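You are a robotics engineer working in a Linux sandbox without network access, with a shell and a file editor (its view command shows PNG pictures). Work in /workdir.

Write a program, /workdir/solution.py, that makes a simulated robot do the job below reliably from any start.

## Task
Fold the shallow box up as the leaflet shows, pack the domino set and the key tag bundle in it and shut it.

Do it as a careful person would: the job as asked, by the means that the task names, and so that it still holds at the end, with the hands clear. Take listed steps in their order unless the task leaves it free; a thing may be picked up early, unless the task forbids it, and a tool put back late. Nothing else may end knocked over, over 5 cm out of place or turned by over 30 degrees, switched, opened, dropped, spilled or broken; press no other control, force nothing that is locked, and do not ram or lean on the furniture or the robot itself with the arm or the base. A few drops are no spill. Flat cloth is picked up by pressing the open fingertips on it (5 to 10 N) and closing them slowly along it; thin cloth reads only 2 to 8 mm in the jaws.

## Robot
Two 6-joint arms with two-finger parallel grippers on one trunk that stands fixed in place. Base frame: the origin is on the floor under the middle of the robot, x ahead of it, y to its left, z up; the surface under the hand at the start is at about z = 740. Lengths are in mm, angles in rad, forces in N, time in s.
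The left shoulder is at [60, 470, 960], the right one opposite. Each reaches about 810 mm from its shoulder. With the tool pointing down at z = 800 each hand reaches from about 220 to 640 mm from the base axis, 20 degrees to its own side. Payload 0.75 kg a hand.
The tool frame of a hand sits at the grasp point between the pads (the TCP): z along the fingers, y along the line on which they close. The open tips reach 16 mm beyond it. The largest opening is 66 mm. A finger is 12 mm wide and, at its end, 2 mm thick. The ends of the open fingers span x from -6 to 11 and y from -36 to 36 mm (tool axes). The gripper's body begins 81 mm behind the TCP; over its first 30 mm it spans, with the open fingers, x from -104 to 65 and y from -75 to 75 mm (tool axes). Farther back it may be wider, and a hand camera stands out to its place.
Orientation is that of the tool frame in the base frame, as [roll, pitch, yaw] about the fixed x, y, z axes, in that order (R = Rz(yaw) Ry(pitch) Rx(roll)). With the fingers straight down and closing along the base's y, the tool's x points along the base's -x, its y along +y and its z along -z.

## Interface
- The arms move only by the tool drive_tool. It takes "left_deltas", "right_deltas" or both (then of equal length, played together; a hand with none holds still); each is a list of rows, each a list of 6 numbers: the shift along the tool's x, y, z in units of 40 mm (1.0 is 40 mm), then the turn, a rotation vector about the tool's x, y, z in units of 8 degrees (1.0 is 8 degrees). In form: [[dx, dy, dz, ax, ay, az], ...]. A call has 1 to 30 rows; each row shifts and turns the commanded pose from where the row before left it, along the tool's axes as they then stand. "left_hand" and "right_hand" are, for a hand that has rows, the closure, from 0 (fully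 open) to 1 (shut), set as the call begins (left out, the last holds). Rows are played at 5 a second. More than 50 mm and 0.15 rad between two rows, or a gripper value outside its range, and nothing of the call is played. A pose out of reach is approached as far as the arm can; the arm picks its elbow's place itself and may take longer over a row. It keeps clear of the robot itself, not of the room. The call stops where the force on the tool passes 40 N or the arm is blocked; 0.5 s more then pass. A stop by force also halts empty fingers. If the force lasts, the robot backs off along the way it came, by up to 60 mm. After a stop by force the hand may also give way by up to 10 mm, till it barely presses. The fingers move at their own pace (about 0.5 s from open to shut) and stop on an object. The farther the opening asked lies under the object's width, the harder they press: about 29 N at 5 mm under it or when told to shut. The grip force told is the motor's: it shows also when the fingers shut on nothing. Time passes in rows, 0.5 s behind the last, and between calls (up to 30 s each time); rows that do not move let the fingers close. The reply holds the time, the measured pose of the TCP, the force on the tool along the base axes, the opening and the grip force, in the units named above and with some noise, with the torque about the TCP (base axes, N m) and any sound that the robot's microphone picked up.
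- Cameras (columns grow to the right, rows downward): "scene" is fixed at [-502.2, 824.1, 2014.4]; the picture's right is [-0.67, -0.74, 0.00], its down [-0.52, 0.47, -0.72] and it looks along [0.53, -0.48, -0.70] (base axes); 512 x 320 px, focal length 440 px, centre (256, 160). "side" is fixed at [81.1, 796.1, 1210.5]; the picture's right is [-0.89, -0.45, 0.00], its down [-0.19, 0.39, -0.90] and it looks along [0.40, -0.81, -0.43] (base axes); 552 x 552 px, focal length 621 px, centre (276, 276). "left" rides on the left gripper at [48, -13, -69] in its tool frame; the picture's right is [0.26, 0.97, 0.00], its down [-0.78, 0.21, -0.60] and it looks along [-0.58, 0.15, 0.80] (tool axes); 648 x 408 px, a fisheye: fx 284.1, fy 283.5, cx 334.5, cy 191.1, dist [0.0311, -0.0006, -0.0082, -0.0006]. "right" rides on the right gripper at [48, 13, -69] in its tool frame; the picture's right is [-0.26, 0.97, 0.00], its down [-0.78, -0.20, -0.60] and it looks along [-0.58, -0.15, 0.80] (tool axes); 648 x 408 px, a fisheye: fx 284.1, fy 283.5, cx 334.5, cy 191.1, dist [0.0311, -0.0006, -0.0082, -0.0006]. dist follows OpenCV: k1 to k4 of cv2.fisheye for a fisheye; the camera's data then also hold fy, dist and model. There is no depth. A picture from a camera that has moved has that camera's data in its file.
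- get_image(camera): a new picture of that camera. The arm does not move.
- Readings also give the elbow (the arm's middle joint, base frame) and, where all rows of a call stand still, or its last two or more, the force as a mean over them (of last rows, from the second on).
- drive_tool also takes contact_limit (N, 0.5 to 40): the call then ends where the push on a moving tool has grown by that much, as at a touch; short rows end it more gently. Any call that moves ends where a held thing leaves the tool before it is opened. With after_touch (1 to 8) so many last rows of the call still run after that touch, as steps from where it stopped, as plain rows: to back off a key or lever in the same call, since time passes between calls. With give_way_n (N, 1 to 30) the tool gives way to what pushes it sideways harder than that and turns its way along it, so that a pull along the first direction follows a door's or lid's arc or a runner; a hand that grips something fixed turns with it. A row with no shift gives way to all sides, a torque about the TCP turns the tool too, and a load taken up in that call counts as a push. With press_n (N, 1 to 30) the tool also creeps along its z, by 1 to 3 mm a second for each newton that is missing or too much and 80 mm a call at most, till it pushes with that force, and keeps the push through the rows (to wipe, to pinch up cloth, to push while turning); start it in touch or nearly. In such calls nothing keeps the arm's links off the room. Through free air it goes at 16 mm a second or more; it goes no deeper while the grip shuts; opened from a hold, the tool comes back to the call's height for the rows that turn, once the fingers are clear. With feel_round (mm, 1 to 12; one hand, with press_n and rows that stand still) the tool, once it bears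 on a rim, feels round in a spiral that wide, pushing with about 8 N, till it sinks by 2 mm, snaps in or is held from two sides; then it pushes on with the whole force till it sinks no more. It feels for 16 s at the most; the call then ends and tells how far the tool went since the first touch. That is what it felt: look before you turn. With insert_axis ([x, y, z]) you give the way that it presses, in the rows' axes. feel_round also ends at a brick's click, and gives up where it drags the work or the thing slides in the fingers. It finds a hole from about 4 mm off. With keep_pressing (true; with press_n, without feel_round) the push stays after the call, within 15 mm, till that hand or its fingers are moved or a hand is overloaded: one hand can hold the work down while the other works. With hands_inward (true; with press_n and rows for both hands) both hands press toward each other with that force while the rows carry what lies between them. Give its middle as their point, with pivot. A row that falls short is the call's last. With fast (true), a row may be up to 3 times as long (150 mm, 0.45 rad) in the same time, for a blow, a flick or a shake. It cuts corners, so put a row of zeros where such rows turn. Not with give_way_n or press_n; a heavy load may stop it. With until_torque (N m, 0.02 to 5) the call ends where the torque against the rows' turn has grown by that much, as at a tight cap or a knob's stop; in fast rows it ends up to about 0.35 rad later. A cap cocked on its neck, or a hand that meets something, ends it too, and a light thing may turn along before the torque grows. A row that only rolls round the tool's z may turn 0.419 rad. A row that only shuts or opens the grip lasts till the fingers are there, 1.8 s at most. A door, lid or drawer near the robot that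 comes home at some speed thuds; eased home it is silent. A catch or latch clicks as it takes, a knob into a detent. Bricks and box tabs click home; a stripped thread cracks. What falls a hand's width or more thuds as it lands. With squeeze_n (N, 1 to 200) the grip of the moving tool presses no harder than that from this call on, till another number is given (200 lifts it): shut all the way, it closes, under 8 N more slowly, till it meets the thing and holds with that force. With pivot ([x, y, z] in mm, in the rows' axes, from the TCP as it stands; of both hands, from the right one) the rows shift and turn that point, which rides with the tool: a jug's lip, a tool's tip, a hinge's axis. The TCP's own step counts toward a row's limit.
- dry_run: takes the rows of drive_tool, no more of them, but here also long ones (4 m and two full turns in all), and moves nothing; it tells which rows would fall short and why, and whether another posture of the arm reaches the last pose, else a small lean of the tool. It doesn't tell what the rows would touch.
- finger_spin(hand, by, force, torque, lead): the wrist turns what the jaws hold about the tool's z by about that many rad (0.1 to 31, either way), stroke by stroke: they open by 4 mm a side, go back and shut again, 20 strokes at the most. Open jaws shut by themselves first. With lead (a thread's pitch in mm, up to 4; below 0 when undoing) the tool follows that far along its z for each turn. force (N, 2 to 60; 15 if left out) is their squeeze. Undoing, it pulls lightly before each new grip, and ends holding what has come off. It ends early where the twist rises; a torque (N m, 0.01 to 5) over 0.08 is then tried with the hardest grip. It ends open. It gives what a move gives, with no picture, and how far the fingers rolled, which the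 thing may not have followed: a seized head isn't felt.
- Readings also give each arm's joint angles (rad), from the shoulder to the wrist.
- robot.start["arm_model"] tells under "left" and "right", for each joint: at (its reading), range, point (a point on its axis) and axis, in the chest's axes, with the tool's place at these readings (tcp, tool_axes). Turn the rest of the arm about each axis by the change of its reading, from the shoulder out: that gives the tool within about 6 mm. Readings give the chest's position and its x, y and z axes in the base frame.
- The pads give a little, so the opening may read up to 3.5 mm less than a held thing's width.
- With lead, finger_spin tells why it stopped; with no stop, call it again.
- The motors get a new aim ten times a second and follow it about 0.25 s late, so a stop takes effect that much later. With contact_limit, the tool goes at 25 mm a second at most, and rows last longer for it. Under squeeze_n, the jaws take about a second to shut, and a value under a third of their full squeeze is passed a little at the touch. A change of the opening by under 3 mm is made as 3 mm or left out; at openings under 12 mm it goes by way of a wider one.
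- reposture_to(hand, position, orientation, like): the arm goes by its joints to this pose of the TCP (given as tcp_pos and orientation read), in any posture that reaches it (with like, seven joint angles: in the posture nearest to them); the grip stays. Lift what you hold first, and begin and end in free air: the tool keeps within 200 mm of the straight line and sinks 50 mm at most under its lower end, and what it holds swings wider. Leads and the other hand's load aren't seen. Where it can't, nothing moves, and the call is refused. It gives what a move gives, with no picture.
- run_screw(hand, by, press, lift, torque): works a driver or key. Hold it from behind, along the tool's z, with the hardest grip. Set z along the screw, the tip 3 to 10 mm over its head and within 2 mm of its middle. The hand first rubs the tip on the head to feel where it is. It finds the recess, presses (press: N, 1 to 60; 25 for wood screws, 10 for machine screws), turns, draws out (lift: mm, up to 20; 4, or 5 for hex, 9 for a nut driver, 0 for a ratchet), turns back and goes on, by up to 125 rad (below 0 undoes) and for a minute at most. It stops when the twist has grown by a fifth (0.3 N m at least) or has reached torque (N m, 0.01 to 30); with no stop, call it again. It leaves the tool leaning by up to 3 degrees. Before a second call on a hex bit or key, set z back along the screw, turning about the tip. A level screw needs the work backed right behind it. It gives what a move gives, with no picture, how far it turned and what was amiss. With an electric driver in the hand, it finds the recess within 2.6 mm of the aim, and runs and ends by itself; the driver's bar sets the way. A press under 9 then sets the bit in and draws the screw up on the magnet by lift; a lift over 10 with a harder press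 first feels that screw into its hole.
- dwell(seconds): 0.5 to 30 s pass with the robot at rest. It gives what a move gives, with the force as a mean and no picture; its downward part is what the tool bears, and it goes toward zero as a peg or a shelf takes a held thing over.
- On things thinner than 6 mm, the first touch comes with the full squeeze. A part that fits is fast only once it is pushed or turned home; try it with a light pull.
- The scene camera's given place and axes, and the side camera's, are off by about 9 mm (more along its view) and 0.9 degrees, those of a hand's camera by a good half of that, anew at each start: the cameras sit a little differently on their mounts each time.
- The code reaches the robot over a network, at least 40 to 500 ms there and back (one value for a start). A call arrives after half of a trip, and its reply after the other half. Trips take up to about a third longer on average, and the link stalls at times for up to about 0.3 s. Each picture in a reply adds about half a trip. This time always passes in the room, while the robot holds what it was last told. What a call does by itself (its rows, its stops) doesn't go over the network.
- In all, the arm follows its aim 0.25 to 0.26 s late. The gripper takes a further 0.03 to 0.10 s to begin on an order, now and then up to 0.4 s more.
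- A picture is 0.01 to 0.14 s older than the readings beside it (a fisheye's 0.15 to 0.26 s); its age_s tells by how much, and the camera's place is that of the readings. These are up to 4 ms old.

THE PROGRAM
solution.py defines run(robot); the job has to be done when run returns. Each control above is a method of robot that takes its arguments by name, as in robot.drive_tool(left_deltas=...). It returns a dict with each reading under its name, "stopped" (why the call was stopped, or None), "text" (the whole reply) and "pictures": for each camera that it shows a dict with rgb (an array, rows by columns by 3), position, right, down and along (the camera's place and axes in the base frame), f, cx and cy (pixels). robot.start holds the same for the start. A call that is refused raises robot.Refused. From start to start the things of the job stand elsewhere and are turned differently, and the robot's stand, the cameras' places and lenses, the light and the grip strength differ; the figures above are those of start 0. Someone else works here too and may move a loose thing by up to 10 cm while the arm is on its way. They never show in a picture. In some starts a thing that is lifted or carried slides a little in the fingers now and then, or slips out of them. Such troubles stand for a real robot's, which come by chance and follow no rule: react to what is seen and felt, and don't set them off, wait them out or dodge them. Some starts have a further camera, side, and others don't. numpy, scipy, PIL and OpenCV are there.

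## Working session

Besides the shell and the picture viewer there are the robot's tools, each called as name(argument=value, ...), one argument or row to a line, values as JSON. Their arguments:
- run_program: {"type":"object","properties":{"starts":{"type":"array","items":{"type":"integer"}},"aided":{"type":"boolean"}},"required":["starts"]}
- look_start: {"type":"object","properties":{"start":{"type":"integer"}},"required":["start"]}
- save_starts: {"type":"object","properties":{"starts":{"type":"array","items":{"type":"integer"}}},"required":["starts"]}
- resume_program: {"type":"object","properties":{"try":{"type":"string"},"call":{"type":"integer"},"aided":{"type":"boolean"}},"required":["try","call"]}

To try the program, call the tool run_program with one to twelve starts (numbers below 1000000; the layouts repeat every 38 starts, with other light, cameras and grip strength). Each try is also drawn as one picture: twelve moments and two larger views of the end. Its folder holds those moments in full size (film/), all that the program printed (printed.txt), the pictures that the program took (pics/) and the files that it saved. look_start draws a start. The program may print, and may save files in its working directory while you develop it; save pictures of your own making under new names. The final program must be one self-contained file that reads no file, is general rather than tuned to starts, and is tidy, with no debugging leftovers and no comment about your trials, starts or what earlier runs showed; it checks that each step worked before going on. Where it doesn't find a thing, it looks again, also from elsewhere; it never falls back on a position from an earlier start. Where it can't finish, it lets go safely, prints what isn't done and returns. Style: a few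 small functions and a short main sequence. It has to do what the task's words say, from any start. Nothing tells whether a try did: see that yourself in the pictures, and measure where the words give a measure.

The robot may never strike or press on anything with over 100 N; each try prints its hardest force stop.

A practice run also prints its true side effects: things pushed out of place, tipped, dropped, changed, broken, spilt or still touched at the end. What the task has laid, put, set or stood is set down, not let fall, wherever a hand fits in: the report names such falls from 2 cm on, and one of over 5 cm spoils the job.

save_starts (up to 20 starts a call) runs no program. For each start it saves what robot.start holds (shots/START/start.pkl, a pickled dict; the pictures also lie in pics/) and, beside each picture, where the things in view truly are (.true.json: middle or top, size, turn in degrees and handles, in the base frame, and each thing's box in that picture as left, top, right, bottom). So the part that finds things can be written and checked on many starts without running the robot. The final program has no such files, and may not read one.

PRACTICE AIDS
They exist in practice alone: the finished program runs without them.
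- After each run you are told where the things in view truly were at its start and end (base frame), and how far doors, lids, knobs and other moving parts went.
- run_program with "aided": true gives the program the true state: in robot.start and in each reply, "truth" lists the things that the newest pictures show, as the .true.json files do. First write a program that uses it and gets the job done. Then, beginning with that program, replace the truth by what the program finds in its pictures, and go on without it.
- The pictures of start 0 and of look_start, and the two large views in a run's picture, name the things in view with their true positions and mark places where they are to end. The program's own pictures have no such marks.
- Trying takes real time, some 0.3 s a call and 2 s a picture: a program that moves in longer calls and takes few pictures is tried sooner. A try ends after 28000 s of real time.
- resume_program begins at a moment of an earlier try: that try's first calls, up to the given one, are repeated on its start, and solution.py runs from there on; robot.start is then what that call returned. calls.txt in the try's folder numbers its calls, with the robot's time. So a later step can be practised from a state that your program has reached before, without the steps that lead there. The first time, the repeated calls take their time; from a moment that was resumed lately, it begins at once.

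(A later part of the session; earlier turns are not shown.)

```bash
cd /workdir; cat src/skills.py
```

```text
# ---------------------------------------------------------------- working the card

class Hinge:
    """A crease as a hand works it: a point on it, the way its flap points when flat, and the flap's length."""

    def __init__(self, u, v, outward, length, z=CARD / 2):
        self.origin, self.outward, self.length, self.axis = vec(u, v, z), outward, length, np.cross(outward, Z)

    def turn(self, angle):
        return turn(self.axis, angle)

    def along(self, angle):
        return self.turn(angle) @ self.outward

    def point(self, r, angle, outside=0.0):
        return self.origin + r * self.along(angle) + outside * self.along(angle - 90)

    def angle(self, p):
        """How far the flap is folded if p lies on its outer face."""
        across, up = (p - self.origin) @ -self.outward, p[2] - self.origin[2]
        return 180 - np.degrees(np.arctan2(up, across) - np.arcsin(1.5 / max(np.hypot(up, across), 2)))


CREASES = {'inner': Hinge(0, -138.4, -V, 47.1), 'flap': Hinge(0, 284.6, V, 40.4),
           **{('side', s): Hinge(76.5 * s, -58, s * U, 49.8) for s in (1, -1)},
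           **{('wing', s): Hinge(72 * s, 235, s * U, 41.3) for s in (1, -1)}}


def corner_towards(R, direction):
    """The end of the shut fingertips' edge that lies towards a direction."""
    return vec(8 if R[:, 0] @ direction > 0 else -5, 0, 16)


def pin(arm, box, force=21):
    """Pin the base or the lid to the table with shut fingers, the hand leaning out of the other one's way."""
    u, v, towards = (0, 64, -90) if arm is arm.rig.back else (-15, 155, 80)
    way = box.way((u, v, CARD), tool(0, 40, towards), tip())
    if arm.push[2] > 1 - force or np.linalg.norm(arm.where() - way.p) > 12:
        arm.hover(way, grip=0)
        arm.press(way, force)


def prise(arm, box, hinge, yaw):
    """Break a flat crease: one fingertip pins the card behind it, the other takes the flap's edge and tips it up.

    Both tips hold by friction alone. As the hand leans, its weight adds to the squeeze, so that is eased."""
    length, inward, anchor = hinge.length, -hinge.outward, hinge.point(-10, 0, -1.5)
    width, lean, p = length + 16, -5.0, anchor.copy()

    def way(F):
        return box.way(p, hinge.turn(lean) @ tool(yaw), finger(tool(yaw), inward, width + 2), F)

    def bear(push=0, weight=22, **jaws):
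        arm.go(way(push * inward - (weight + 2) * Z), swing=2, **jaws)
        p[2] -= np.clip(weight - arm.force[2], -10, 10) / 9
        trace(f'{arm.width - length:.1f}/{arm.force[2]:.0f}' if jaws else f'{arm.torque @ box.axes @ hinge.axis / -arm.force[2]:.0f}')
    arm.hover(way(0 * Z), grip=width)
    arm.press(way(0 * Z), 20)
    p = box.local(arm.target())
    while lean < 1 and arm.torque @ box.axes @ hinge.axis > -12 * arm.force[2]:      # until the inner tip is down too
        lean += 0.35
        bear()
    p[:2], width = anchor[:2], length + 9
    bear(grip=length - 4, squeeze=10, hold=6)
    width, p[:2] = arm.width, box.local(arm.where(finger(tool(yaw), inward, arm.width + 2)))[:2]
    trace(f'b{(hinge.origin - p) @ hinge.outward:.1f} |')
    for lean, squeeze, weight in ((3, 11, 26), (9, 12, 27), (14, 11, 27), (19, 10, 27), (24, 9, 27), (30, 8, 26), (38, 7, 23)):
        bear(4, weight, grip=width - 9, squeeze=squeeze)
        if arm.width < width - 7:
            break
    dbg(f'prise {lean}', arm)
    arm.go(grip=width + 3, hold=2)
    held, lean, p = lean > 35, min(lean, 24), box.local(arm.where())
    arm.go(way(-8 * Z), squeeze=200, hold=1)
    arm.rise(80)
    return held


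def sweep(arm, box, hinge, end):
    """Lift a broken flap by its edge with shut fingers, push it over to an angle and hold it there to set."""
    length, (yaw, tilt, stiffness) = hinge.length, (0, 0, 1) if end > 140 else (90, 20, 0.5)
    at, hard = corner_towards(tool(yaw), -hinge.outward), end > 160      # the ears make a side hard to press down

    def way(angle, down=0):
        R = hinge.turn(-tilt * np.clip((150 - angle) / 60, 0, 1)) @ tool(yaw)
        torque, depth = (22 + angle) * stiffness, np.interp(angle, (0, 30, 110, 140), (8, 11, 9, 3 if hard else 10))
        if angle < 100 - tilt:
            pull = torque / length * hinge.along(angle + 90) - 3 * np.cos(np.radians(angle)) * hinge.along(angle)
            return box.way(hinge.point(length, angle, 1.5) + depth * hinge.turn(10) @ R[:, 2], R, at, pull)
        pull = torque / (length - depth) * hinge.along(angle + 90)
        return box.way(hinge.point(length - depth, angle, 1.5), R, at, pull + down * hinge.along(255))
    first = box.local(way(18).p)
    first[2] = max(first[2], 6)
    start = first + 8 * hinge.outward
    arm.hover(way(18)._replace(p=box.world(start)), grip=0)
    arm.go(box.way(start + 12 * Z))
    arm.go(box.way(start), box.way(first), *map(way, np.linspace(24, min(end, 150), (min(end, 150) - 18) // 6)), step=8, hold=1)
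    for down in range(4, 25, 4) if hard else [0]:
        arm.go(way(end, down), step=5, hold=1)
        trace(f'{hinge.angle(box.local(arm.where())):.0f}/{arm.force[2]:.0f}')
        if hinge.angle(box.local(arm.where())) > end - 4 or arm.force[2] > 30:
            break
    arm.rig.wait(10)
    reached = hinge.angle(box.local(arm.where())) > end - 12
    dbg('swept', arm)
    arm.go(*(box.way(hinge.point(length - 6, angle, 1.5), F=(angle - 90) / 20 * hinge.along(angle + 90))
             for angle in np.linspace(end - 10, 95, 5)),
           box.way(hinge.point(length - 6, min(76, end * 0.5), 3)), box.way(hinge.point(length + 45, min(84, end * 0.55), 8)))
    return reached


def twist_ear(arm, box, s):
    """Pinch a front ear and twist it well past square, keeping its side upright."""
    def way(angle, side=91, height=21):
        lean, twist = turn(V, s * (90 - side)), turn(Z, -s * angle)
        return box.way(vec(76.5 * s, -78.2, 1.5) + lean @ (twist @ (-36 * V) + height * Z), lean @ twist @ tool(90 * s), tip())
    start = max(-25, box.angles['front ear', s])
    arm.hover(way(start, 94), grip=58)
    arm.go(way(start, 94))
    arm.go(grip=0, hold=2)
    dbg('ear', arm)
    check(1 < arm.width < 6, 'the ear is not between the fingers')
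    arm.go(*map(way, np.linspace(start, 152, 24)), swing=8, hold=1)
    arm.rig.wait(8)
    dbg('twisted', arm)
    arm.go(*map(way, np.linspace(152, 90, 9)), swing=8)
    arm.go(way(90), way(90), way(90, height=80), grip=22)


FRONT = Hinge(0, -81.6, -V, 49.9)


def on_inner_wall(r, wall, top, inner):
    """A point on the inner wall's outer face; its angle and that of the wall's top count from the front wall."""
    return FRONT.point(49.9, wall) + 6.9 * FRONT.along(wall + top) + FRONT.point(r, wall + inner, 1.5) - FRONT.origin


def lift_front(arm, box, width):
    """Raise the front wall by the inner wall's edge, the jaws opening on the way."""
    def way(wall, width=0):
        inner = min(15 + 0.67 * wall, 42)
        tilt, depth = np.interp(wall + inner, (15, 88, 132), (-30, -25, 0)), np.interp(wall, (0, 30, 90), (6, 12, 16))
        R = FRONT.turn(tilt) @ tool()
        at_edge = on_inner_wall(47.1, wall, inner / 2, inner) + depth * FRONT.along(tilt - 63) + 2 * FRONT.along(tilt)
        on_face = on_inner_wall(47.1 - depth, wall, inner / 2, inner) + 2 * FRONT.along(wall + inner - 90)
        pull = (0.5 + wall / 60) * FRONT.along(wall + 90) - 2 * np.cos(np.radians(wall)) * FRONT.along(wall)
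        blend = np.clip((wall + inner - tilt - 117) / 10, 0, 1)
        return box.way(at_edge + blend * (on_face - at_edge), R, finger(R, V, width), pull)
    start = box.local(way(0).p) - 8 * V
    arm.hover(way(0)._replace(p=box.world(start)), grip=0)
    arm.go(box.way(start + 10 * Z))
    arm.go(box.way(start), way(0), step=5)
    arm.go(*map(way, range(3, 61, 3)))
    arm.go(*(way(wall, width) for wall in range(63, 91, 3)), grip=width)


def roll_top(arm, box):
    """Roll the wall's top over the ears, pressing close to its crease so that this is the one that gives."""
    lift_front(arm, box, 20)
    dbg('wall up', arm)
    inner, outer = (finger(tool(), side, 20) for side in (V, -V))
    arm.go(*(box.way(on_inner_wall(32, 90, 16, angle), FRONT.turn(1.25 * (45 - angle)) @ tool(), inner,
                     4 * FRONT.along(angle + 180)) for angle in (50, 55, 60, 65)), hold=1)
    for top, angle, tilt, F in ((20, 65, -33, (0, 5, -11)), (45, 90, -22, (0, 4, -11)), (70, 115, -10, (0, 2, -9)),
                                (92, 132, 0, (0, 1, -7))):
        arm.go(box.way(on_inner_wall(11, 90, top, angle), FRONT.turn(tilt) @ tool(), outer, F), step=3, swing=4, hold=1)
    arm.rig.wait(8)
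    dbg('rolled', arm)
    arm.go(box.way(on_inner_wall(11, 90, 60, 95)), box.way((0, -85, 110)), step=12)


def tuck_inner_wall(arm, box):
    """Stand the front wall up with one finger, fold the inner wall down with the other and pinch them together."""
    def way(p, tilt, width, F=(0, 0, 0)):
        return box.way(p, FRONT.turn(tilt) @ tool(), finger(tool(), -V, width), F)
    start = FRONT.point(40, 40, 5)
    arm.hover(way(start - 55 * V, -40, OPEN), grip=OPEN)
    arm.go(way(start, -40, OPEN))
    arm.go(*(way(FRONT.point(40, wall, 1.5), -40, OPEN, max(0, wall - 50) / 10 * FRONT.along(wall + 90))
             for wall in range(45, 91, 9)), hold=1)
    for width, tilt, z, down in ((55, -40, 41, 0), (45, -32, 41, 0), (42, -14, 37, 2), (38, 0, 32, 2), (33, 0, 20, 4),
                                 (33, 0, 9, 3), (25, 0, 9, 1), (17, 0, 9, 1)):
        arm.go(way((0, -83.1, z), tilt, width, (0, 1, -down)), grip=width, swing=4, step=5, hold=1)
    dbg('deep', arm)
    arm.go(way((0, -78.5, 9), 0, 0), grip=0, hold=3)
    dbg('pinched', arm)
    check(arm.width < 12, 'the inner wall does not fold down')
    for width, squeeze in ((0, 12), (10.5, 200), (0, 6)):      # the tabs find their slots as the pinch eases
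        arm.go(Way(arm.where() - 1.5 * Z, None, None, -6 * Z), grip=width, squeeze=squeeze, hold=5)
        if arm.rig.clicks:
            break
    arm.bear(0 * Z)
    arm.go(way((0, -78.5, 9), 0, 0), grip=24, squeeze=200, hold=1)
    arm.go(grip=40)
    arm.rise(100)


def press_top(arm, box):
    """Press the front wall's top until the tabs are home in their slots."""
    p = vec(0, -76.5, 53)
    arm.hover(box.way(p, tool(90), tip()), grip=0)
    arm.go(box.way(p + 8 * Z), box.way(p), step=8)
    for force in (6, 13, 20):
        arm.go(box.way(p - force / 8 * Z, F=-force * Z), hold=2)
    dbg('pressed', arm)
    arm.rise(100)


def clamp_front(arm, box):
    """Hold the box by its front wall."""
    p = vec(0, -78, 26)
    arm.hover(box.way(p, tool(), tip()), grip=36)
    arm.go(box.way(p))
    arm.go(grip=0, hold=3)
    dbg('clamp', arm)
    check(4 < arm.width < 14, 'the front wall is not between the fingers')
    arm.go(box.way(p, F=-10 * Z))


def unclamp(arm, box):
    arm.go(box.way((0, -78, 28)), grip=30, hold=2)
    arm.rise(90)


def push_ear(arm, box, s):
    """Push a back ear round by its top edge, well past square."""
    hinge, R, at = vec(76.5 * s, 78.2, 49), tool(90, 18, -55), vec(2.5, 0, 2)

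    def way(angle, force=0):
        along, ahead = turn(Z, s * angle) @ V, turn(Z, s * (angle + 90)) @ V
        return box.way(hinge + 36 * along - 10 * ahead, R, at, force * ahead)
    arm.hover(way(-66), grip=0, height=110)
    arm.go(way(-66))
    arm.go(*(way(angle, np.clip((angle + 50) / 25, 0, 2)) for angle in range(-56, 165, 10)), way(166, 3), hold=1)
    arm.rig.wait(9)
    dbg('pushed', arm)
    arm.go(*(way(angle, (angle - 90) / 35) for angle in range(150, 80, -15)), way(85))
    arm.rise(120)


# ---------------------------------------------------------------- the lid

BACK = Hinge(0, 81.6, V, 202)      # the back wall and the lid, taken as one flap
LID = Hinge(0, 81.6, V, 152.8, z=51.7)      # the lid on the upright back wall, shut at 180 degrees


def break_back(arm, box):
    """Lift the lid by its flap far enough for it to stay off the table."""
    def way(angle, lead=0, r=18):
        flap = angle + 66 + lead
        return box.way(BACK.point(203, angle) + r * BACK.along(flap), BACK.turn(flap - 90) @ tool(), tip())
    arm.hover(way(0, r=90), grip=36)
    arm.go(way(0))
    arm.go(grip=0, hold=2)
    check(1 < arm.width < 6, 'the flap is not between the fingers')
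    arm.go(*(way(angle, angle / 8) for angle in range(4, 49, 4)))
    arm.rig.wait(6)
    dbg('lifted', arm)
    arm.go(*(way(angle, angle / 8) for angle in (40, 33, 27, 20, 14)))
    arm.go(way(14, 2), way(14, 2), way(14, 2, 70), grip=30)


def swing_lid(rig, box):
    """Raise the back wall and swing the lid most of the way over, while the front hand keeps the box from sliding."""
    R = BACK.turn(-42) @ tool(90)
    at = corner_towards(R, -V)

    def rising(angle):
        depth, blend = np.interp(angle, (7, 50, 70), (20, 22, 35)), np.clip((angle - 60) / 10, 0, 1)
        at_edge, on_face = BACK.point(202, angle) + depth * BACK.along(-116), BACK.point(202 - depth, angle, 1.5)
        pull = 0.7 * BACK.along(angle + 90) - np.cos(np.radians(angle)) * BACK.along(angle)
        return box.way(at_edge + blend * (on_face - at_edge), R, at, pull)

    def falling(angle):
        r = 117 - 1.3 * max(0, angle - 25)
        return box.way(LID.point(r, 90 + angle, 1.5), R, at, 82 / r * LID.along(200 + 0.6 * angle))
    start = box.local(rising(12).p) + 35 * V
    rig.back.go(box.way(box.local(rig.back.where()) + vec(0, 40, 10)), box.way(start + vec(0, 15, 60), R, at),
                box.way(start), grip=0, swing=8)
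    rig.back.go(*map(rising, range(12, 61, 3)))
    dbg('60', rig.back)
    unclamp(rig.front, box)
    rig.front.go(box.way((0, -135, 80), tool(0, 48, 90)))
    rig.front.go(box.way((0, -110, 30)), box.way((0, -86, 30)), grip=0)
    rig.back.go(*map(rising, range(63, 91, 3)))
    rig.back.go(*map(falling, range(5, 66, 5)))
    dbg('65', rig.back, rig.front)
    check(rig.back.where()[2] - rig.back.target()[2] < 15, 'a wing has caught on a side')
    rig.front.go(box.way((0, -145, 40)), box.way((0, -150, 110)))


def tuck_flap(rig, box):
    """Cup the lid's front corner between the jaws, bend the flap in behind the front wall and lower the lid."""
    front, back, width = rig.front, rig.back, 58
    upper, lower = (finger(tool(), side, width) for side in (V, -V))

    def cup(gap, flap, outside=0, inward=0):
        p = LID.point(152.8, 180 - gap) + 24 * LID.along(180 - gap + flap) + (1.5 + outside) * LID.along(90 - gap + flap)
        tilt = np.degrees(np.arcsin((LID.point(0, 180 - gap, 1.5) - p) @ LID.along(90 - gap) / width)) - gap
        return box.way(p + inward * V, LID.turn(tilt) @ tool(), lower, -0.4 * Z)
    first = cup(20, 64, outside=8)
    front.go(first._replace(p=first.p + 35 * Z, F=np.zeros(3)), first, grip=width)
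    dbg('cup', front, back)
    back.go(box.way(box.local(back.where()) + vec(0, 10, 20)), *map(box.way, ((0, 105, 70), (0, 100, 32), (0, 85, 32))))
    back.go(box.way((0, 84, 32), F=-1.8 * V))
    inward = 5
    front.go(cup(20, 75, inward=1), cup(19, 92, inward=3), cup(18, 106, inward=inward), step=3, hold=1)
    for _ in range(6):
        short = box.local(back.where())[1] - 83.1 + box.local(cup(18, 106).p)[1] - box.local(front.where())[1]
        dbg(f'push {short:.1f}', front, back)
        if short < 1.2:
            break
        inward += 1.5 * short
        front.go(cup(18, 106, inward=inward), step=3, hold=1)
    front.go(cup(14, 106, inward=inward), cup(11, 105, inward=inward), step=3, hold=1)
    dbg('in', front, back)
    back.go(box.way((0, 84, 32), F=-0.5 * V))
    front.go(box.way(LID.point(124, 170, 1.5), None, upper, -0.5 * Z), step=4)
    dbg('free', front, back)
    for force in (1, 2, 3, 4, 5.5, 7, 9):
        front.go(box.way(LID.point(124, 180, 1.5), F=-force * Z), step=4, hold=1)
        dbg(f'press {force}', front)
        if box.local(front.where())[2] < 52.5:
            break
    rig.wait(8)
    back.go(box.way((0, 95, 35)), box.way((0, 200, 150)))
    front.go(box.way(LID.point(124, 180, 8)), box.way((0, -60, 120)))
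```

```bash
cd /workdir; cat src/main.py src/look.py src/dev.py
```

```text
# ---------------------------------------------------------------- moving things

def stations(rig):
    """Where the box is to lie for its front, for its lid and for packing, so that all is in reach.

    The flaps on the near side lie either well on the table or well over its edge, where no finger catches on it."""
    x = np.clip(402, rig.edge + 86, rig.edge + 96) if rig.edge > 290 else max(410, rig.edge + 150)
    beyond = max(0, x - 400)
    return vec(x, -85 - 1.5 * beyond, 0), vec(x, -85 + 0.75 * beyond, 0), vec(400 + 0.9 * beyond, -20 + 0.3 * beyond, 0)


def touch(arm, box, end, force):
    """Press on the hand's end of the box, at a point that it can follow until the box lies at `end`."""
    leans = ((0, 25, 70), (0, 40, 55), (-40, 40, 55), (45, 25, 90))
    choices = [(vec(u, v, CARD), tool(0, tilt, -arm.side * towards))
               for v in ((205, 245, 270) if arm.side > 0 else (-20, -50, -105)) for u, tilt, towards in leans]
    for p, R in choices:
        points = [frame.world(p) for frame in (box, end)]
        if all(arm.rig.over_table(q - 12 * U) and arm.reaches(Way(q + z * Z, R, tip(), None)) for q in points for z in (0, 90)):
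            way = Way(points[0], R, tip(), 0 * Z)
            arm.hover(way, grip=0)
            arm.press(way, force)
            return box.local(arm.where())
    raise Failed('the box is out of reach')


def slide(arm, points):
    """Draw the card along with the pressing fingertip, which gives a little."""
    flat, height, weight = vec(1, 1, 0), arm.target() * Z, 16
    points = np.array(points) * flat

    def draw(p, heading):
        nonlocal weight
        arm.go(Way(p * flat + height, None, None, 4.5 * heading - weight * Z), step=10)
        weight = np.clip(weight + 0.6 * (16 - arm.force[2]), 8, 26)
        trace(f'F{arm.force[2]:.0f}')
    for last, p in zip(points, points[1:]):
        heading = unit(p - last)
        draw(p, heading)
    for _ in range(3):
        lag = p + 2 * heading - arm.where() * flat
        trace(f'{I(lag[:2])}')
        if np.linalg.norm(lag) < 2.5:
            break
        draw(arm.target() + 0.8 * lag, heading)
    arm.bear(-4 * Z)
    arm.rise(90)


def drag(rig, box, point, goal):
    """Turn the box square about a fingertip of the front hand, then slide a point of it to a goal with that hand."""
    yaw = box.pose[2] if abs(box.pose[2]) < 2.5 else -np.sign(box.pose[2])
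    end = Frame.through(point, goal, yaw)
    p = touch(rig.front, box, end, 4)
    if yaw != box.pose[2]:
        frames = [Frame.through(p, box.world(p), angle) for angle in np.linspace(box.pose[2], yaw, 7)]
        q = touch(rig.back, box, frames[-1], 16)
        slide(rig.back, [frame.world(q) for frame in frames])
        rest(rig.back)
    rig.front.bear(-16 * Z)
    slide(rig.front, np.linspace(rig.front.where(), end.world(p), 4))
    box.pose = end.pose


def place(rig, box, station, arm):
    """Bring the box to one of its stations; what counts is the end that is worked on there."""
    point = (-58, 235, 0)[station] * V
    goal = Frame(*stations(rig)[station]).world(point)
    for _ in range(4):
        locate(arm, box)
        if np.all(abs(box.world(point) - goal) < (7, 10, 1)) and abs(box.pose[2]) < 4.5:
            return
        rest(*rig.arms)
        drag(rig, box, point, goal)
        rest(arm.other)
    raise Failed('the box does not slide into place')


def holds(arm, name):
    return abs(arm.width - THINGS[name][1]) < 6


def pick_up(arm, name, place, R):
    """Take a thing across its width and lift it."""
    arm.hover(place.way(12 * Z, R, tip()), grip=min(OPEN, THINGS[name][1] + 18))
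    check(arm.lower(place.way(12 * Z), 20) < 6, f'the fingers do not pass the {name}')
    arm.go(grip=0, hold=3)
    dbg('grasp', arm)
    check(holds(arm, name), f'the {name} is not between the fingers')
    arm.rise(90)


def put_down(arm, name, place, R):
    """Carry the thing in the hand to a place and let go of it once it stands."""
    arm.go(place.way(90 * Z, R), swing=8, hold=1)
    check(holds(arm, name), f'the {name} has slipped out of the hand')
    check(arm.lower(place.way(10 * Z), 56) < 16, f'something lies under the {name}')
    dbg('down', arm)
    arm.go(grip=arm.width + 7, hold=2)
    arm.rise(100)


def move_thing(rig, name, source, goal):
    """Move a thing from one place to another; where that fails, it is put back."""
    arm = arm_for(rig, source)
    R = grasp_tool(arm, source)
    pick_up(arm, name, source, R)
    try:
        put_down(arm, name, goal, R)
        rig.things[name] = goal
    except Failed:
        arm.resync()
        if holds(arm, name):
            arm.rise(90)
            put_down(arm, name, source, R)
        raise


# ---------------------------------------------------------------- the steps

def free_table(rig, box):
    """The part of the table that neither the box nor the hands will pass over."""
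    first, _, last = stations(rig)
    seen = cv2.morphologyEx(np.uint8(table_map(rig)), cv2.MORPH_OPEN, np.ones((9, 9)))
    table, (x, y, _) = cv2.fillConvexPoly(seen, cv2.convexHull(cv2.findNonZero(seen)), 1), ROOM.points().T
    busy = np.uint8((abs(x - first[0]) < 150) & (y > first[1] - 235) & (y < last[1] + 360)).T
    for f in np.linspace(0, 1, 10):
        busy |= Box(*box.pose + f * (first - box.pose)).silhouette(vec(0, 0, 1e7), ROOM)
    return table & ~cv2.dilate(busy, np.ones((9, 9)))


def lay_ready(rig, box, name):
    """See that a thing to be packed lies out of the way and in easy reach."""
    free, (length, width, _), source = free_table(rig, box), THINGS[name], find_thing(rig, box, name)
    arm = arm_for(rig, source)
    outline = source.world([(u * length / 2, v * width / 2, 0) for u in (-1, 0, 1) for v in (-1, 1)])
    column, row = np.int32(ROOM.pixels(outline, vec(0, 0, 1e7))).T
    dbg(f'{name} {source.pose} {free[row, column]}')
    if not free[row, column].all() or not np.allclose(grasp_tool(arm, source), GRASP):
        spots = ROOM.points()[cv2.erode(free, np.ones((39, 21))) > 0]
        spot = spots[np.linalg.norm(spots - vec(440, 430 * arm.side, TABLE), axis=1).argmin()]
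        move_thing(rig, name, source, Frame(*spot[:2]))
    rest(arm)


def loosen(rig, box, name):
    """Break a flap's crease so that the flap stands off the table."""
    hinge = CREASES[name]
    arm = rig.arms[int(hinge.origin[1] > 0)]
    place(rig, box, int(arm is rig.back), arm)
    box.expected = {name: 20}
    held = prise(arm, box, hinge, -90 * arm.side * abs(hinge.outward[0]))
    box.angles[name] = max(box.angles[name], 15 * held)
    locate(arm, box)
    check(held, 'the flap slipped off the finger')
    box.loose.add(name)


def raise_flap(rig, box, name):
    """Fold a side, a wing or the lid's flap so far over that it stays up."""
    hinge = CREASES[name]
    arm = rig.arms[int(hinge.origin[1] > 0)]
    end, least = (108, 50) if name == 'flap' else (160, 88)
    ears = [('front ear', name[1]), ('back ear', name[1])] if arm is rig.front else []
    if name not in box.loose:
        loosen(rig, box, name)
    locate(arm, box)
    pin(arm.other, box)
    box.expected = {name: 0.6 * end, **dict.fromkeys(ears, -45)}
    reached = sweep(arm, box, hinge, end + 3 * bool(ears))
    locate(arm, box)
    if box.angles[name] < 35:
        box.loose.remove(name)
        box.angles.update(dict.fromkeys(ears, 0))
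    check(reached and box.angles[name] > least, 'the flap does not stay up')


def fold_front_ear(rig, box, s):
    locate(rig.front, box)
    pin(rig.back, box)
    box.expected = {('side', s): 90, ('front ear', s): 87}
    twist_ear(rig.front, box, s)
    locate(rig.front, box)
    check(box.angles['front ear', s] > 65, 'the ear does not stay in')


def roll_front(rig, box):
    locate(rig.front, box)
    pin(rig.back, box)
    box.expected = {'front': 52, 'top': 54, 'inner': 22}
    roll_top(rig.front, box)
    locate(rig.front, box)
    check(box.angles['front'] > 35 and box.angles['top'] + box.angles['inner'] > 50, 'the front wall is not rolled over')


def lock_front(rig, box):
    locate(rig.front, box)
    pin(rig.back, box)
    box.expected = {'front': 90, 'top': 90, 'inner': 90}
    if box.angles['front'] < 80 or not rig.clicks:
        tuck_inner_wall(rig.front, box)
    dbg('tucked')
    press_top(rig.front, box)
    locate(rig.front, box)
    check(box.angles['front'] > 80 and rig.clicks, 'the tabs are not in their slots')
    box.angles.update(front=90, top=90, inner=90)


def fold_back_ear(rig, box, s):
    place(rig, box, 2, rig.back)
    clamp_front(rig.front, box)
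    box.expected = {('back ear', s): 103}
    push_ear(rig.back, box, s)
    unclamp(rig.front, box)
    locate(rig.back, box)
    check(box.angles['back ear', s] > 80, 'the ear does not stay in')


def pack(rig, box, name):
    """Lay a thing across the box, where it leaves room for the other one and for the lid's wings and flap."""
    width, in_front = THINGS[name][1], name == min(THINGS, key=lambda thing: rig.things[thing].pose[1])
    slot = vec(0, width / 2 - 46.5 if in_front else 54 - width / 2, CARD)
    place(rig, box, 2, rig.back)
    for _ in range(4):
        rest(*rig.arms)
        source = find_thing(rig, box, name)
        error = np.r_[(box.local(source.world(0 * Z)) - slot)[:2], (source.pose[2] - box.pose[2] + 90) % 180 - 90]
        dbg(f'{name} off {error}')
        if np.all(abs(error) < (5, 7, 6)):
            return rest(*rig.arms)
        move_thing(rig, name, source, Frame(*box.world(slot)[:2], box.pose[2], CARD))
    raise Failed(f'the {name} does not lie in its place')


def shut_lid(rig, box):
    place(rig, box, 2, rig.back)
    clamp_front(rig.front, box)
    box.expected = {'back': 88, 'lid': 92}
    if box.angles['back'] < 25:
        break_back(rig.back, box)
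    swing_lid(rig, box)
    tuck_flap(rig, box)
    rest(*rig.arms)
    rig.wait(10)
    locate(rig.front, box)
    check(box.angles['back'] + box.angles['lid'] > 172, 'the lid does not stay shut')


STEPS = [
    *((f'lay the {name} ready', lay_ready, name) for name in THINGS),
    *(('break the creases of the tray', loosen, name) for name in (('side', 1), ('side', -1), 'inner')),
    *(('raise the sides', raise_flap, ('side', s)) for s in (1, -1)),
    *(('fold the front ears in', fold_front_ear, s) for s in (1, -1)),
    ('roll the front wall over', roll_front),
    ('lock the front wall', lock_front),
    *(('break the creases of the lid', loosen, name) for name in (('wing', 1), ('wing', -1), 'flap')),
    *(('raise the wings and the flap', raise_flap, name) for name in (('wing', 1), ('wing', -1), 'flap')),
    *(('fold the back ears in', fold_back_ear, s) for s in (1, -1)),
    *((f'pack the {name}', pack, name) for name in THINGS),
    ('shut the lid', shut_lid)]


# ---------------------------------------------------------------- the whole job

def let_go(rig):
    """Ease off, open the fingers a little and take both hands away."""
    for arm in rig.arms:
        arm.resync()
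    for arm in rig.arms:
        with suppress(Failed):
            arm.go(grip=arm.width + 12 * (arm.width > 1), squeeze=200, hold=3)
            rest(arm)


def attempt(rig, step, *arguments, tries=5):
    """Do a step, again if need be."""
    for _ in range(tries):
        try:
            return step(rig, *arguments)
        except (Failed, ValueError, cv2.error) as trouble:
            reason = trouble
            dbg(f'RETRY {trouble}', *rig.arms)
            let_go(rig)
    raise Failed(reason)


def run(robot):
    rig, done = Rig(robot), 0
    try:
        box = attempt(rig, survey, tries=2)
        for done, (_, step, *arguments) in enumerate(STEPS):
            attempt(rig, step, box, *arguments)
    except Failed as trouble:
        print(f'Stopped: {trouble}. Not done:', ', '.join(dict.fromkeys(step[0] for step in STEPS[done:])))
    else:
        rest(*rig.arms)
        print('The box is folded, packed and shut.')
# ---------------------------------------------------------------- finding things

WORLD, GRASP = Frame(), tool(0, 10)


def rest(*arms):
    """Take hands out of the way, each high over its own end of the table."""
    for arm in arms:
        way = WORLD.way((310, 400 * arm.side, 250), tool(), tip())
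        if np.linalg.norm(arm.target(way.at) - way.p) > 1:
            arm.rise(120)
            arm.jump(way)


def vantage(arm, target, R, distance):
    """The hand's place from which its camera sees a point clear of the fingers."""
    return Way(target - R @ (distance * vec(-0.3, 0.1 * arm.side, 0.95)), R, arm.mount[0], np.zeros(3))


def look_from(arm, way):
    arm.jump(way)
    return View.take(arm)


def find_blank(rig):
    """Find the blank roughly, and mirror the world if its lid lies on the right."""
    for arm in rig.arms:
        arm.go(grip=0, squeeze=200)
        rest(arm)
    for side, y in ((0, -40), (1, 40), (0, -200), (1, 200)):
        arm, box = rig.arms[side], Box(450, 0, 0)
        view = look_from(arm, WORLD.way((290, y, 290), tool(), tip()))
        rest(arm)
        view.search(box, 400, 180)
        if align(view, box):
            if abs(box.pose[2]) > 90:
                rig.face(-rig.mirror[1])
                box.pose = vec(box.pose[0], -box.pose[1], (-box.pose[2]) % 360 - 180)
            return box
    raise Failed('the blank was not found')


def survey(rig):
    """Calibrate both arms and their cameras on the flat blank, and map the table."""
    postures = ((0, 0, 0), (0, 35, -90), (-80, 0, 0), (-80, 35, 90), (0, 35, 90), (40, 40, 20), (90, 35, 0),
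                (90, 0, 0), (90, 25, 180), (165, 20, 0))
    for distance in (250, 280, 230):
        box, matches, rig.views = find_blank(rig), [], []
        for arm in rig.arms:
            s, target = -arm.side, box.world((0, 70 + 160 * arm.side, 0))
            target[0] = np.clip(target[0], 400, 440)
            ways = [vantage(arm, target, tool(s * yaw, tilt, s * towards), distance) for yaw, tilt, towards in postures]
            views = [look_from(arm, way) for way in ways if arm.reaches(way)]
            matches += filter(None, (align(view, box) for view in views))
            rest(arm)
            rig.views += [*views, View.take(arm)]
        if matches:
            calibrate(rig, box, matches)
            matches = [(view, *match[:2]) for view in rig.views if len((match := view.match(box, 6))[1]) > 30]
        if all(sum(view.arm is arm for view, _, _ in matches) >= 6 for arm in rig.arms):
            if calibrate(rig, box, matches).max() < 1.2:
                rig.edge = ROOM.points()[(table_map(rig).sum(1) > 60).argmax(), 0, 0]
                for arm in rig.arms:
                    arm.resync()
                return box
    raise Failed('the cameras could not be calibrated on the blank')


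def table_map(rig):
    return np.any([view.sample(view.table, ROOM.points()) > 0.9 for view in rig.views], 0)


def locate(arm, box):
    """Measure where the box lies, and how far the creases that have been worked are folded."""
    pose, before = box.pose, box.angles
    v = -50 if arm is arm.rig.front else 235
    for u, shift, z in ((-60, 0, 140), (-70, 40, 220), (-30, -30, 180)):
        arm.hover(box.way((u, v + shift * arm.side, 0), tool(), tip()), OPEN, z)
        view = View.take(arm)
        for moved in (False, True):
            box.pose, box.angles = pose.copy(), dict(before)
            if moved:
                view.search(box, 130, 40)
            view.scan(box)
            if view.fit(box):
                box.expected = {}
                return
        box.pose, box.angles = pose, before
    raise Failed('the box was not found as expected')


def arm_for(rig, place):
    return rig.arms[int(place.pose[1] > 0)]


def grasp_tool(arm, place):
    """The hand's orientation for taking a thing across its width, leaning outward if the thing lies far off."""
    heading = np.degrees(np.arctan2(*(place.world(0 * Z) - arm.shoulder)[1::-1])) - place.pose[2]
    choices = [turn(turn(Z, heading) @ -V, tilt) @ GRASP for tilt in range(0, 41, 4)]
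    return next((R for R in choices if all(arm.reaches(place.way(z * Z, R, tip())) for z in (12, 110))), choices[-1])


def look_down(arm, place, distance):
    """Look at a place between the open fingers."""
    R = grasp_tool(arm, place)
    p = 26 * Z - R @ vec(11 - 0.2 * distance, 0, distance)
    arm.hover(place.way(p, R, tip()), OPEN, p[2])
    return View.take(arm)


def find_thing(rig, box, name):
    """Look for a thing where it was last seen, then all over the table. The hand ends up over it."""
    spots = [Frame(x, y * side) for x, y in ((460, 380), (600, 330), (580, 500), (430, 180)) for side in (-1, 1)]
    for place in filter(None, [rig.things.get(name), *spots]):
        for distance in (210, 90, 90, 130, 90)[place not in spots:]:
            arm, last = arm_for(rig, place), place
            u, v, _ = box.local(place.world(0 * Z))
            place, whole = look_down(arm, place, distance).find(name, CARD * (abs(u) < 110 and -80 < v < 285))
            if not place or arm_for(rig, place) is not arm:
                break
            if whole and distance < 200 and np.linalg.norm((place.pose - last.pose)[:2]) < 25:
                rig.things[name] = place
                return place
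        rest(arm)
    raise Failed(f'the {name} was not found')



# ================================================================ DEV HARNESS (not in the final program)
import os, pickle, time, traceback
np.set_printoptions(suppress=True, linewidth=220, formatter={'float': lambda v: f'{v:.1f}'.rstrip('0').rstrip('.')})
I = lambda v: str(np.round(v).astype(int).tolist()).replace(' ', '')
AB = lambda n: ''.join(w[0] for w in n.split()[2:]).upper() if n != 'shallow box lid' else 'lid'
import builtins
def print(*a): 
    with open('out.txt', 'a') as f: builtins.print(*a, file=f)
class Spy:
    def __init__(s, robot): s.r = robot; s.start = robot.start; s.Refused = robot.Refused; s.log = []; s.n = 0; s.truth = robot.start.get('truth'); s.rig = None
    def __getattr__(s, name):
        def f(**k):
            s.n += 1
            try: r = getattr(s.r, name)(**k)
            except s.r.Refused as e: print(s.n, 'REFUSED', name, str(e)[:150]); s.n -= 1; raise
            e = dict(n=s.n, f=name, r={a: b for a, b in r.items() if a not in ('arm_model', 'pictures')})
            if name == 'get_image':
                e['pic'] = r['pictures'][k['camera']]; e['cam'] = k['camera']; s.truth = r.get('truth')
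            else:
                if r['stopped']: print(s.n, 'STOP', r['stopped'][8:70])
                for l in r['text'].split('\n'):
                    if 'out of reach' in l: print(s.n, 'SHORT', l[:5], l[-70:])
                    if l.startswith('heard'): print(s.n, l)
            if s.rig: e['arms'] = {a.name: dict(goal=a.goal, at=a.at, push=a.push, errors=a.errors, side=a.side, sent=a.sent, slack=a.slack, aim=a.aim) for a in s.rig.arms}
            if STATE.get('box'): e['box'] = (STATE['box'].pose.copy(), dict(STATE['box'].angles))
            s.log.append(e); return r
        return f
STATE = {}
def truth_text(short=False):
    spy = STATE['spy']; T = spy.truth
    if not T: return ''
    m = spy.rig.mirror[1]; b = [t for t in T if t['name'] == 'shallow box']; out = ''
    if b and STATE.get('box'):
        p = vec(b[0]['centre'][0], b[0]['centre'][1] * m, b[0]['yaw'] if m > 0 else 180 - b[0]['yaw']); d = STATE['box'].pose - p; d[2] = (d[2] + 180) % 360 - 180
        out = f"d{d - STATE.setdefault('bias', d)}" if not short else ''
    seen = STATE.setdefault('seen', {}); new = {AB(t['name']): round(t['now']) for t in T if 'now' in t}
    new = {k: v for k, v in sorted(new.items()) if abs(v - seen.get(k, 0)) > 1.5}; seen.update(new)
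    return out + ' ' + ' '.join(f'{k}{v}' for k, v in new.items())
def trace(t):
    with open('out.txt', 'a') as f: f.write(t + ' ')
def dbg(tag, *arms, cam=None):
    spy = STATE.get('spy')
    if not spy: return
    spy.get_image(camera=cam or ('side' if 'side' in spy.start0['pictures'] else 'scene')); spy.log[-1]['tag'] = tag; box = STATE.get('box') or Box()
    print(spy.n, tag, *[f"{a.name[0]}{I(box.local(a.where()))} e{I(box.local(a.where()) - box.local(a.goal[0] + a.goal[1] @ a.at))} F{I(a.force @ box.axes)} w{a.width:.0f}" for a in arms], truth_text(True))
SN = lambda n: n if isinstance(n, str) else ''.join(w[0] for w in n[0].split()) + '+-'[n[1] < 0]
_locate, _calibrate = locate, calibrate
def locate(arm, box):
    STATE['box'] = box; expect = box.expected
    try: _locate(arm, box)
    finally:
        if 'spy' in STATE and (expect or np.abs(box.pose - STATE.get('last', 0)).max() > 2): STATE['last'] = box.pose.copy(); print(STATE['spy'].n, 'at', box.pose, *[f'{SN(n)}={box.angles[n]:.0f}' for n in expect], '|', truth_text())
def calibrate(rig, box, matches):
    e = _calibrate(rig, box, matches); STATE['box'] = box
    print('cal', len(matches), 'of', len(rig.views) - 2, 'miss', round(np.median(e), 2), round(e.max(), 2), box.pose, rig.front.errors[:6], rig.back.errors[:6]); return e
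def save_state(i, rig, box, spy):
    arms = [{k: v for k, v in a.__dict__.items() if k != 'rig'} for a in rig.arms]
    views = [(v.arm.side, v.joints, v.lens) for v in rig.views] if i <= 1 else []
    rest = {k: v for k, v in rig.__dict__.items() if k not in ('robot', 'front', 'back', 'arms', 'views', 'things')}
    pickle.dump(dict(i=i, arms=arms, views=views, rig=rest, things={k: (*v.pose, v.height - TABLE) for k, v in rig.things.items()}, box=box.__dict__, bias=STATE.get('bias', 0), start0=spy.start0), open(f'state{spy.n}.pkl', 'wb'))
def load_state(d, n, spy):
    S = pickle.load(open(f'/workdir/runs/{d}/state{n}.pkl', 'rb')); spy.start = spy.start0 = S['start0']; spy.n = n; rig = Rig(spy); rig.__dict__.update(S['rig'])
    for a, v in zip(rig.arms, S['arms']): a.__dict__.update(v)
    rig.views = [View(rig.arms[int(s > 0)], j, l) for s, j, l in S['views']]; rig.things = {k: Frame(*v) for k, v in S['things'].items()}
    box = STATE['box'] = Box(); box.__dict__.update(S['box']); STATE['bias'] = S['bias']; return S['i'], rig, box
def which(prefix, now):
    if not isinstance(prefix, str): return prefix
    import glob; best = []
    for f in glob.glob(f'/workdir/runs/{prefix}_start*/state*.pkl'):
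        r = pickle.load(open(f, 'rb'))['rig']['reading']
        best.append((sum(abs(np.subtract(r[k], now[k])).sum() for k in ('left_joint angles', 'right_joint angles')) + abs(r['t'] - now['t']) / 300, f.split('/')[-2], int(f.split('state')[-1][:-4])))
    print('resume', min(best)); return min(best)[1:]
def run(robot):
    spy = STATE['spy'] = Spy(robot); spy.start0 = robot.start; first, box = 0, None
    if DEV.get('resume'): first, rig, box = load_state(*which(DEV['resume'], robot.start), spy)
    else: rig = Rig(spy)
    spy.rig = rig; t0 = time.time()
    try:
        if box is None: box = attempt(rig, survey, tries=2); print('edge', rig.edge, 'flip', rig.mirror[1]); truth_text()
        if DEV.get('exp'): experiment(rig, box); return
        for i, (_, step, *a) in list(enumerate(STEPS))[first:]:
            save_state(i, rig, box, spy)
            if i == DEV.get('stop'): break
            if i in DEV.get('skip', ()): continue
            print('==', i, step.__name__, *map(SN, [x if not isinstance(x, int) else str(x) for x in a]), spy.n); attempt(rig, step, box, *a, tries=DEV.get('tries', 3))
        else: rest(*rig.arms); print('ALL DONE')
    except Failed as e: print('FAILED', spy.n, e); dbg('failed', *rig.arms) if STATE.get('box') else 0
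    except Exception: print(traceback.format_exc()[-700:])
    finally: pickle.dump(dict(log=spy.log, start=spy.start0, mirror=rig.mirror), open('log.pkl', 'wb')); print('real', round(time.time() - t0)); builtins.print(''.join(open('out.txt').readlines()[-3:])[-250:])
```

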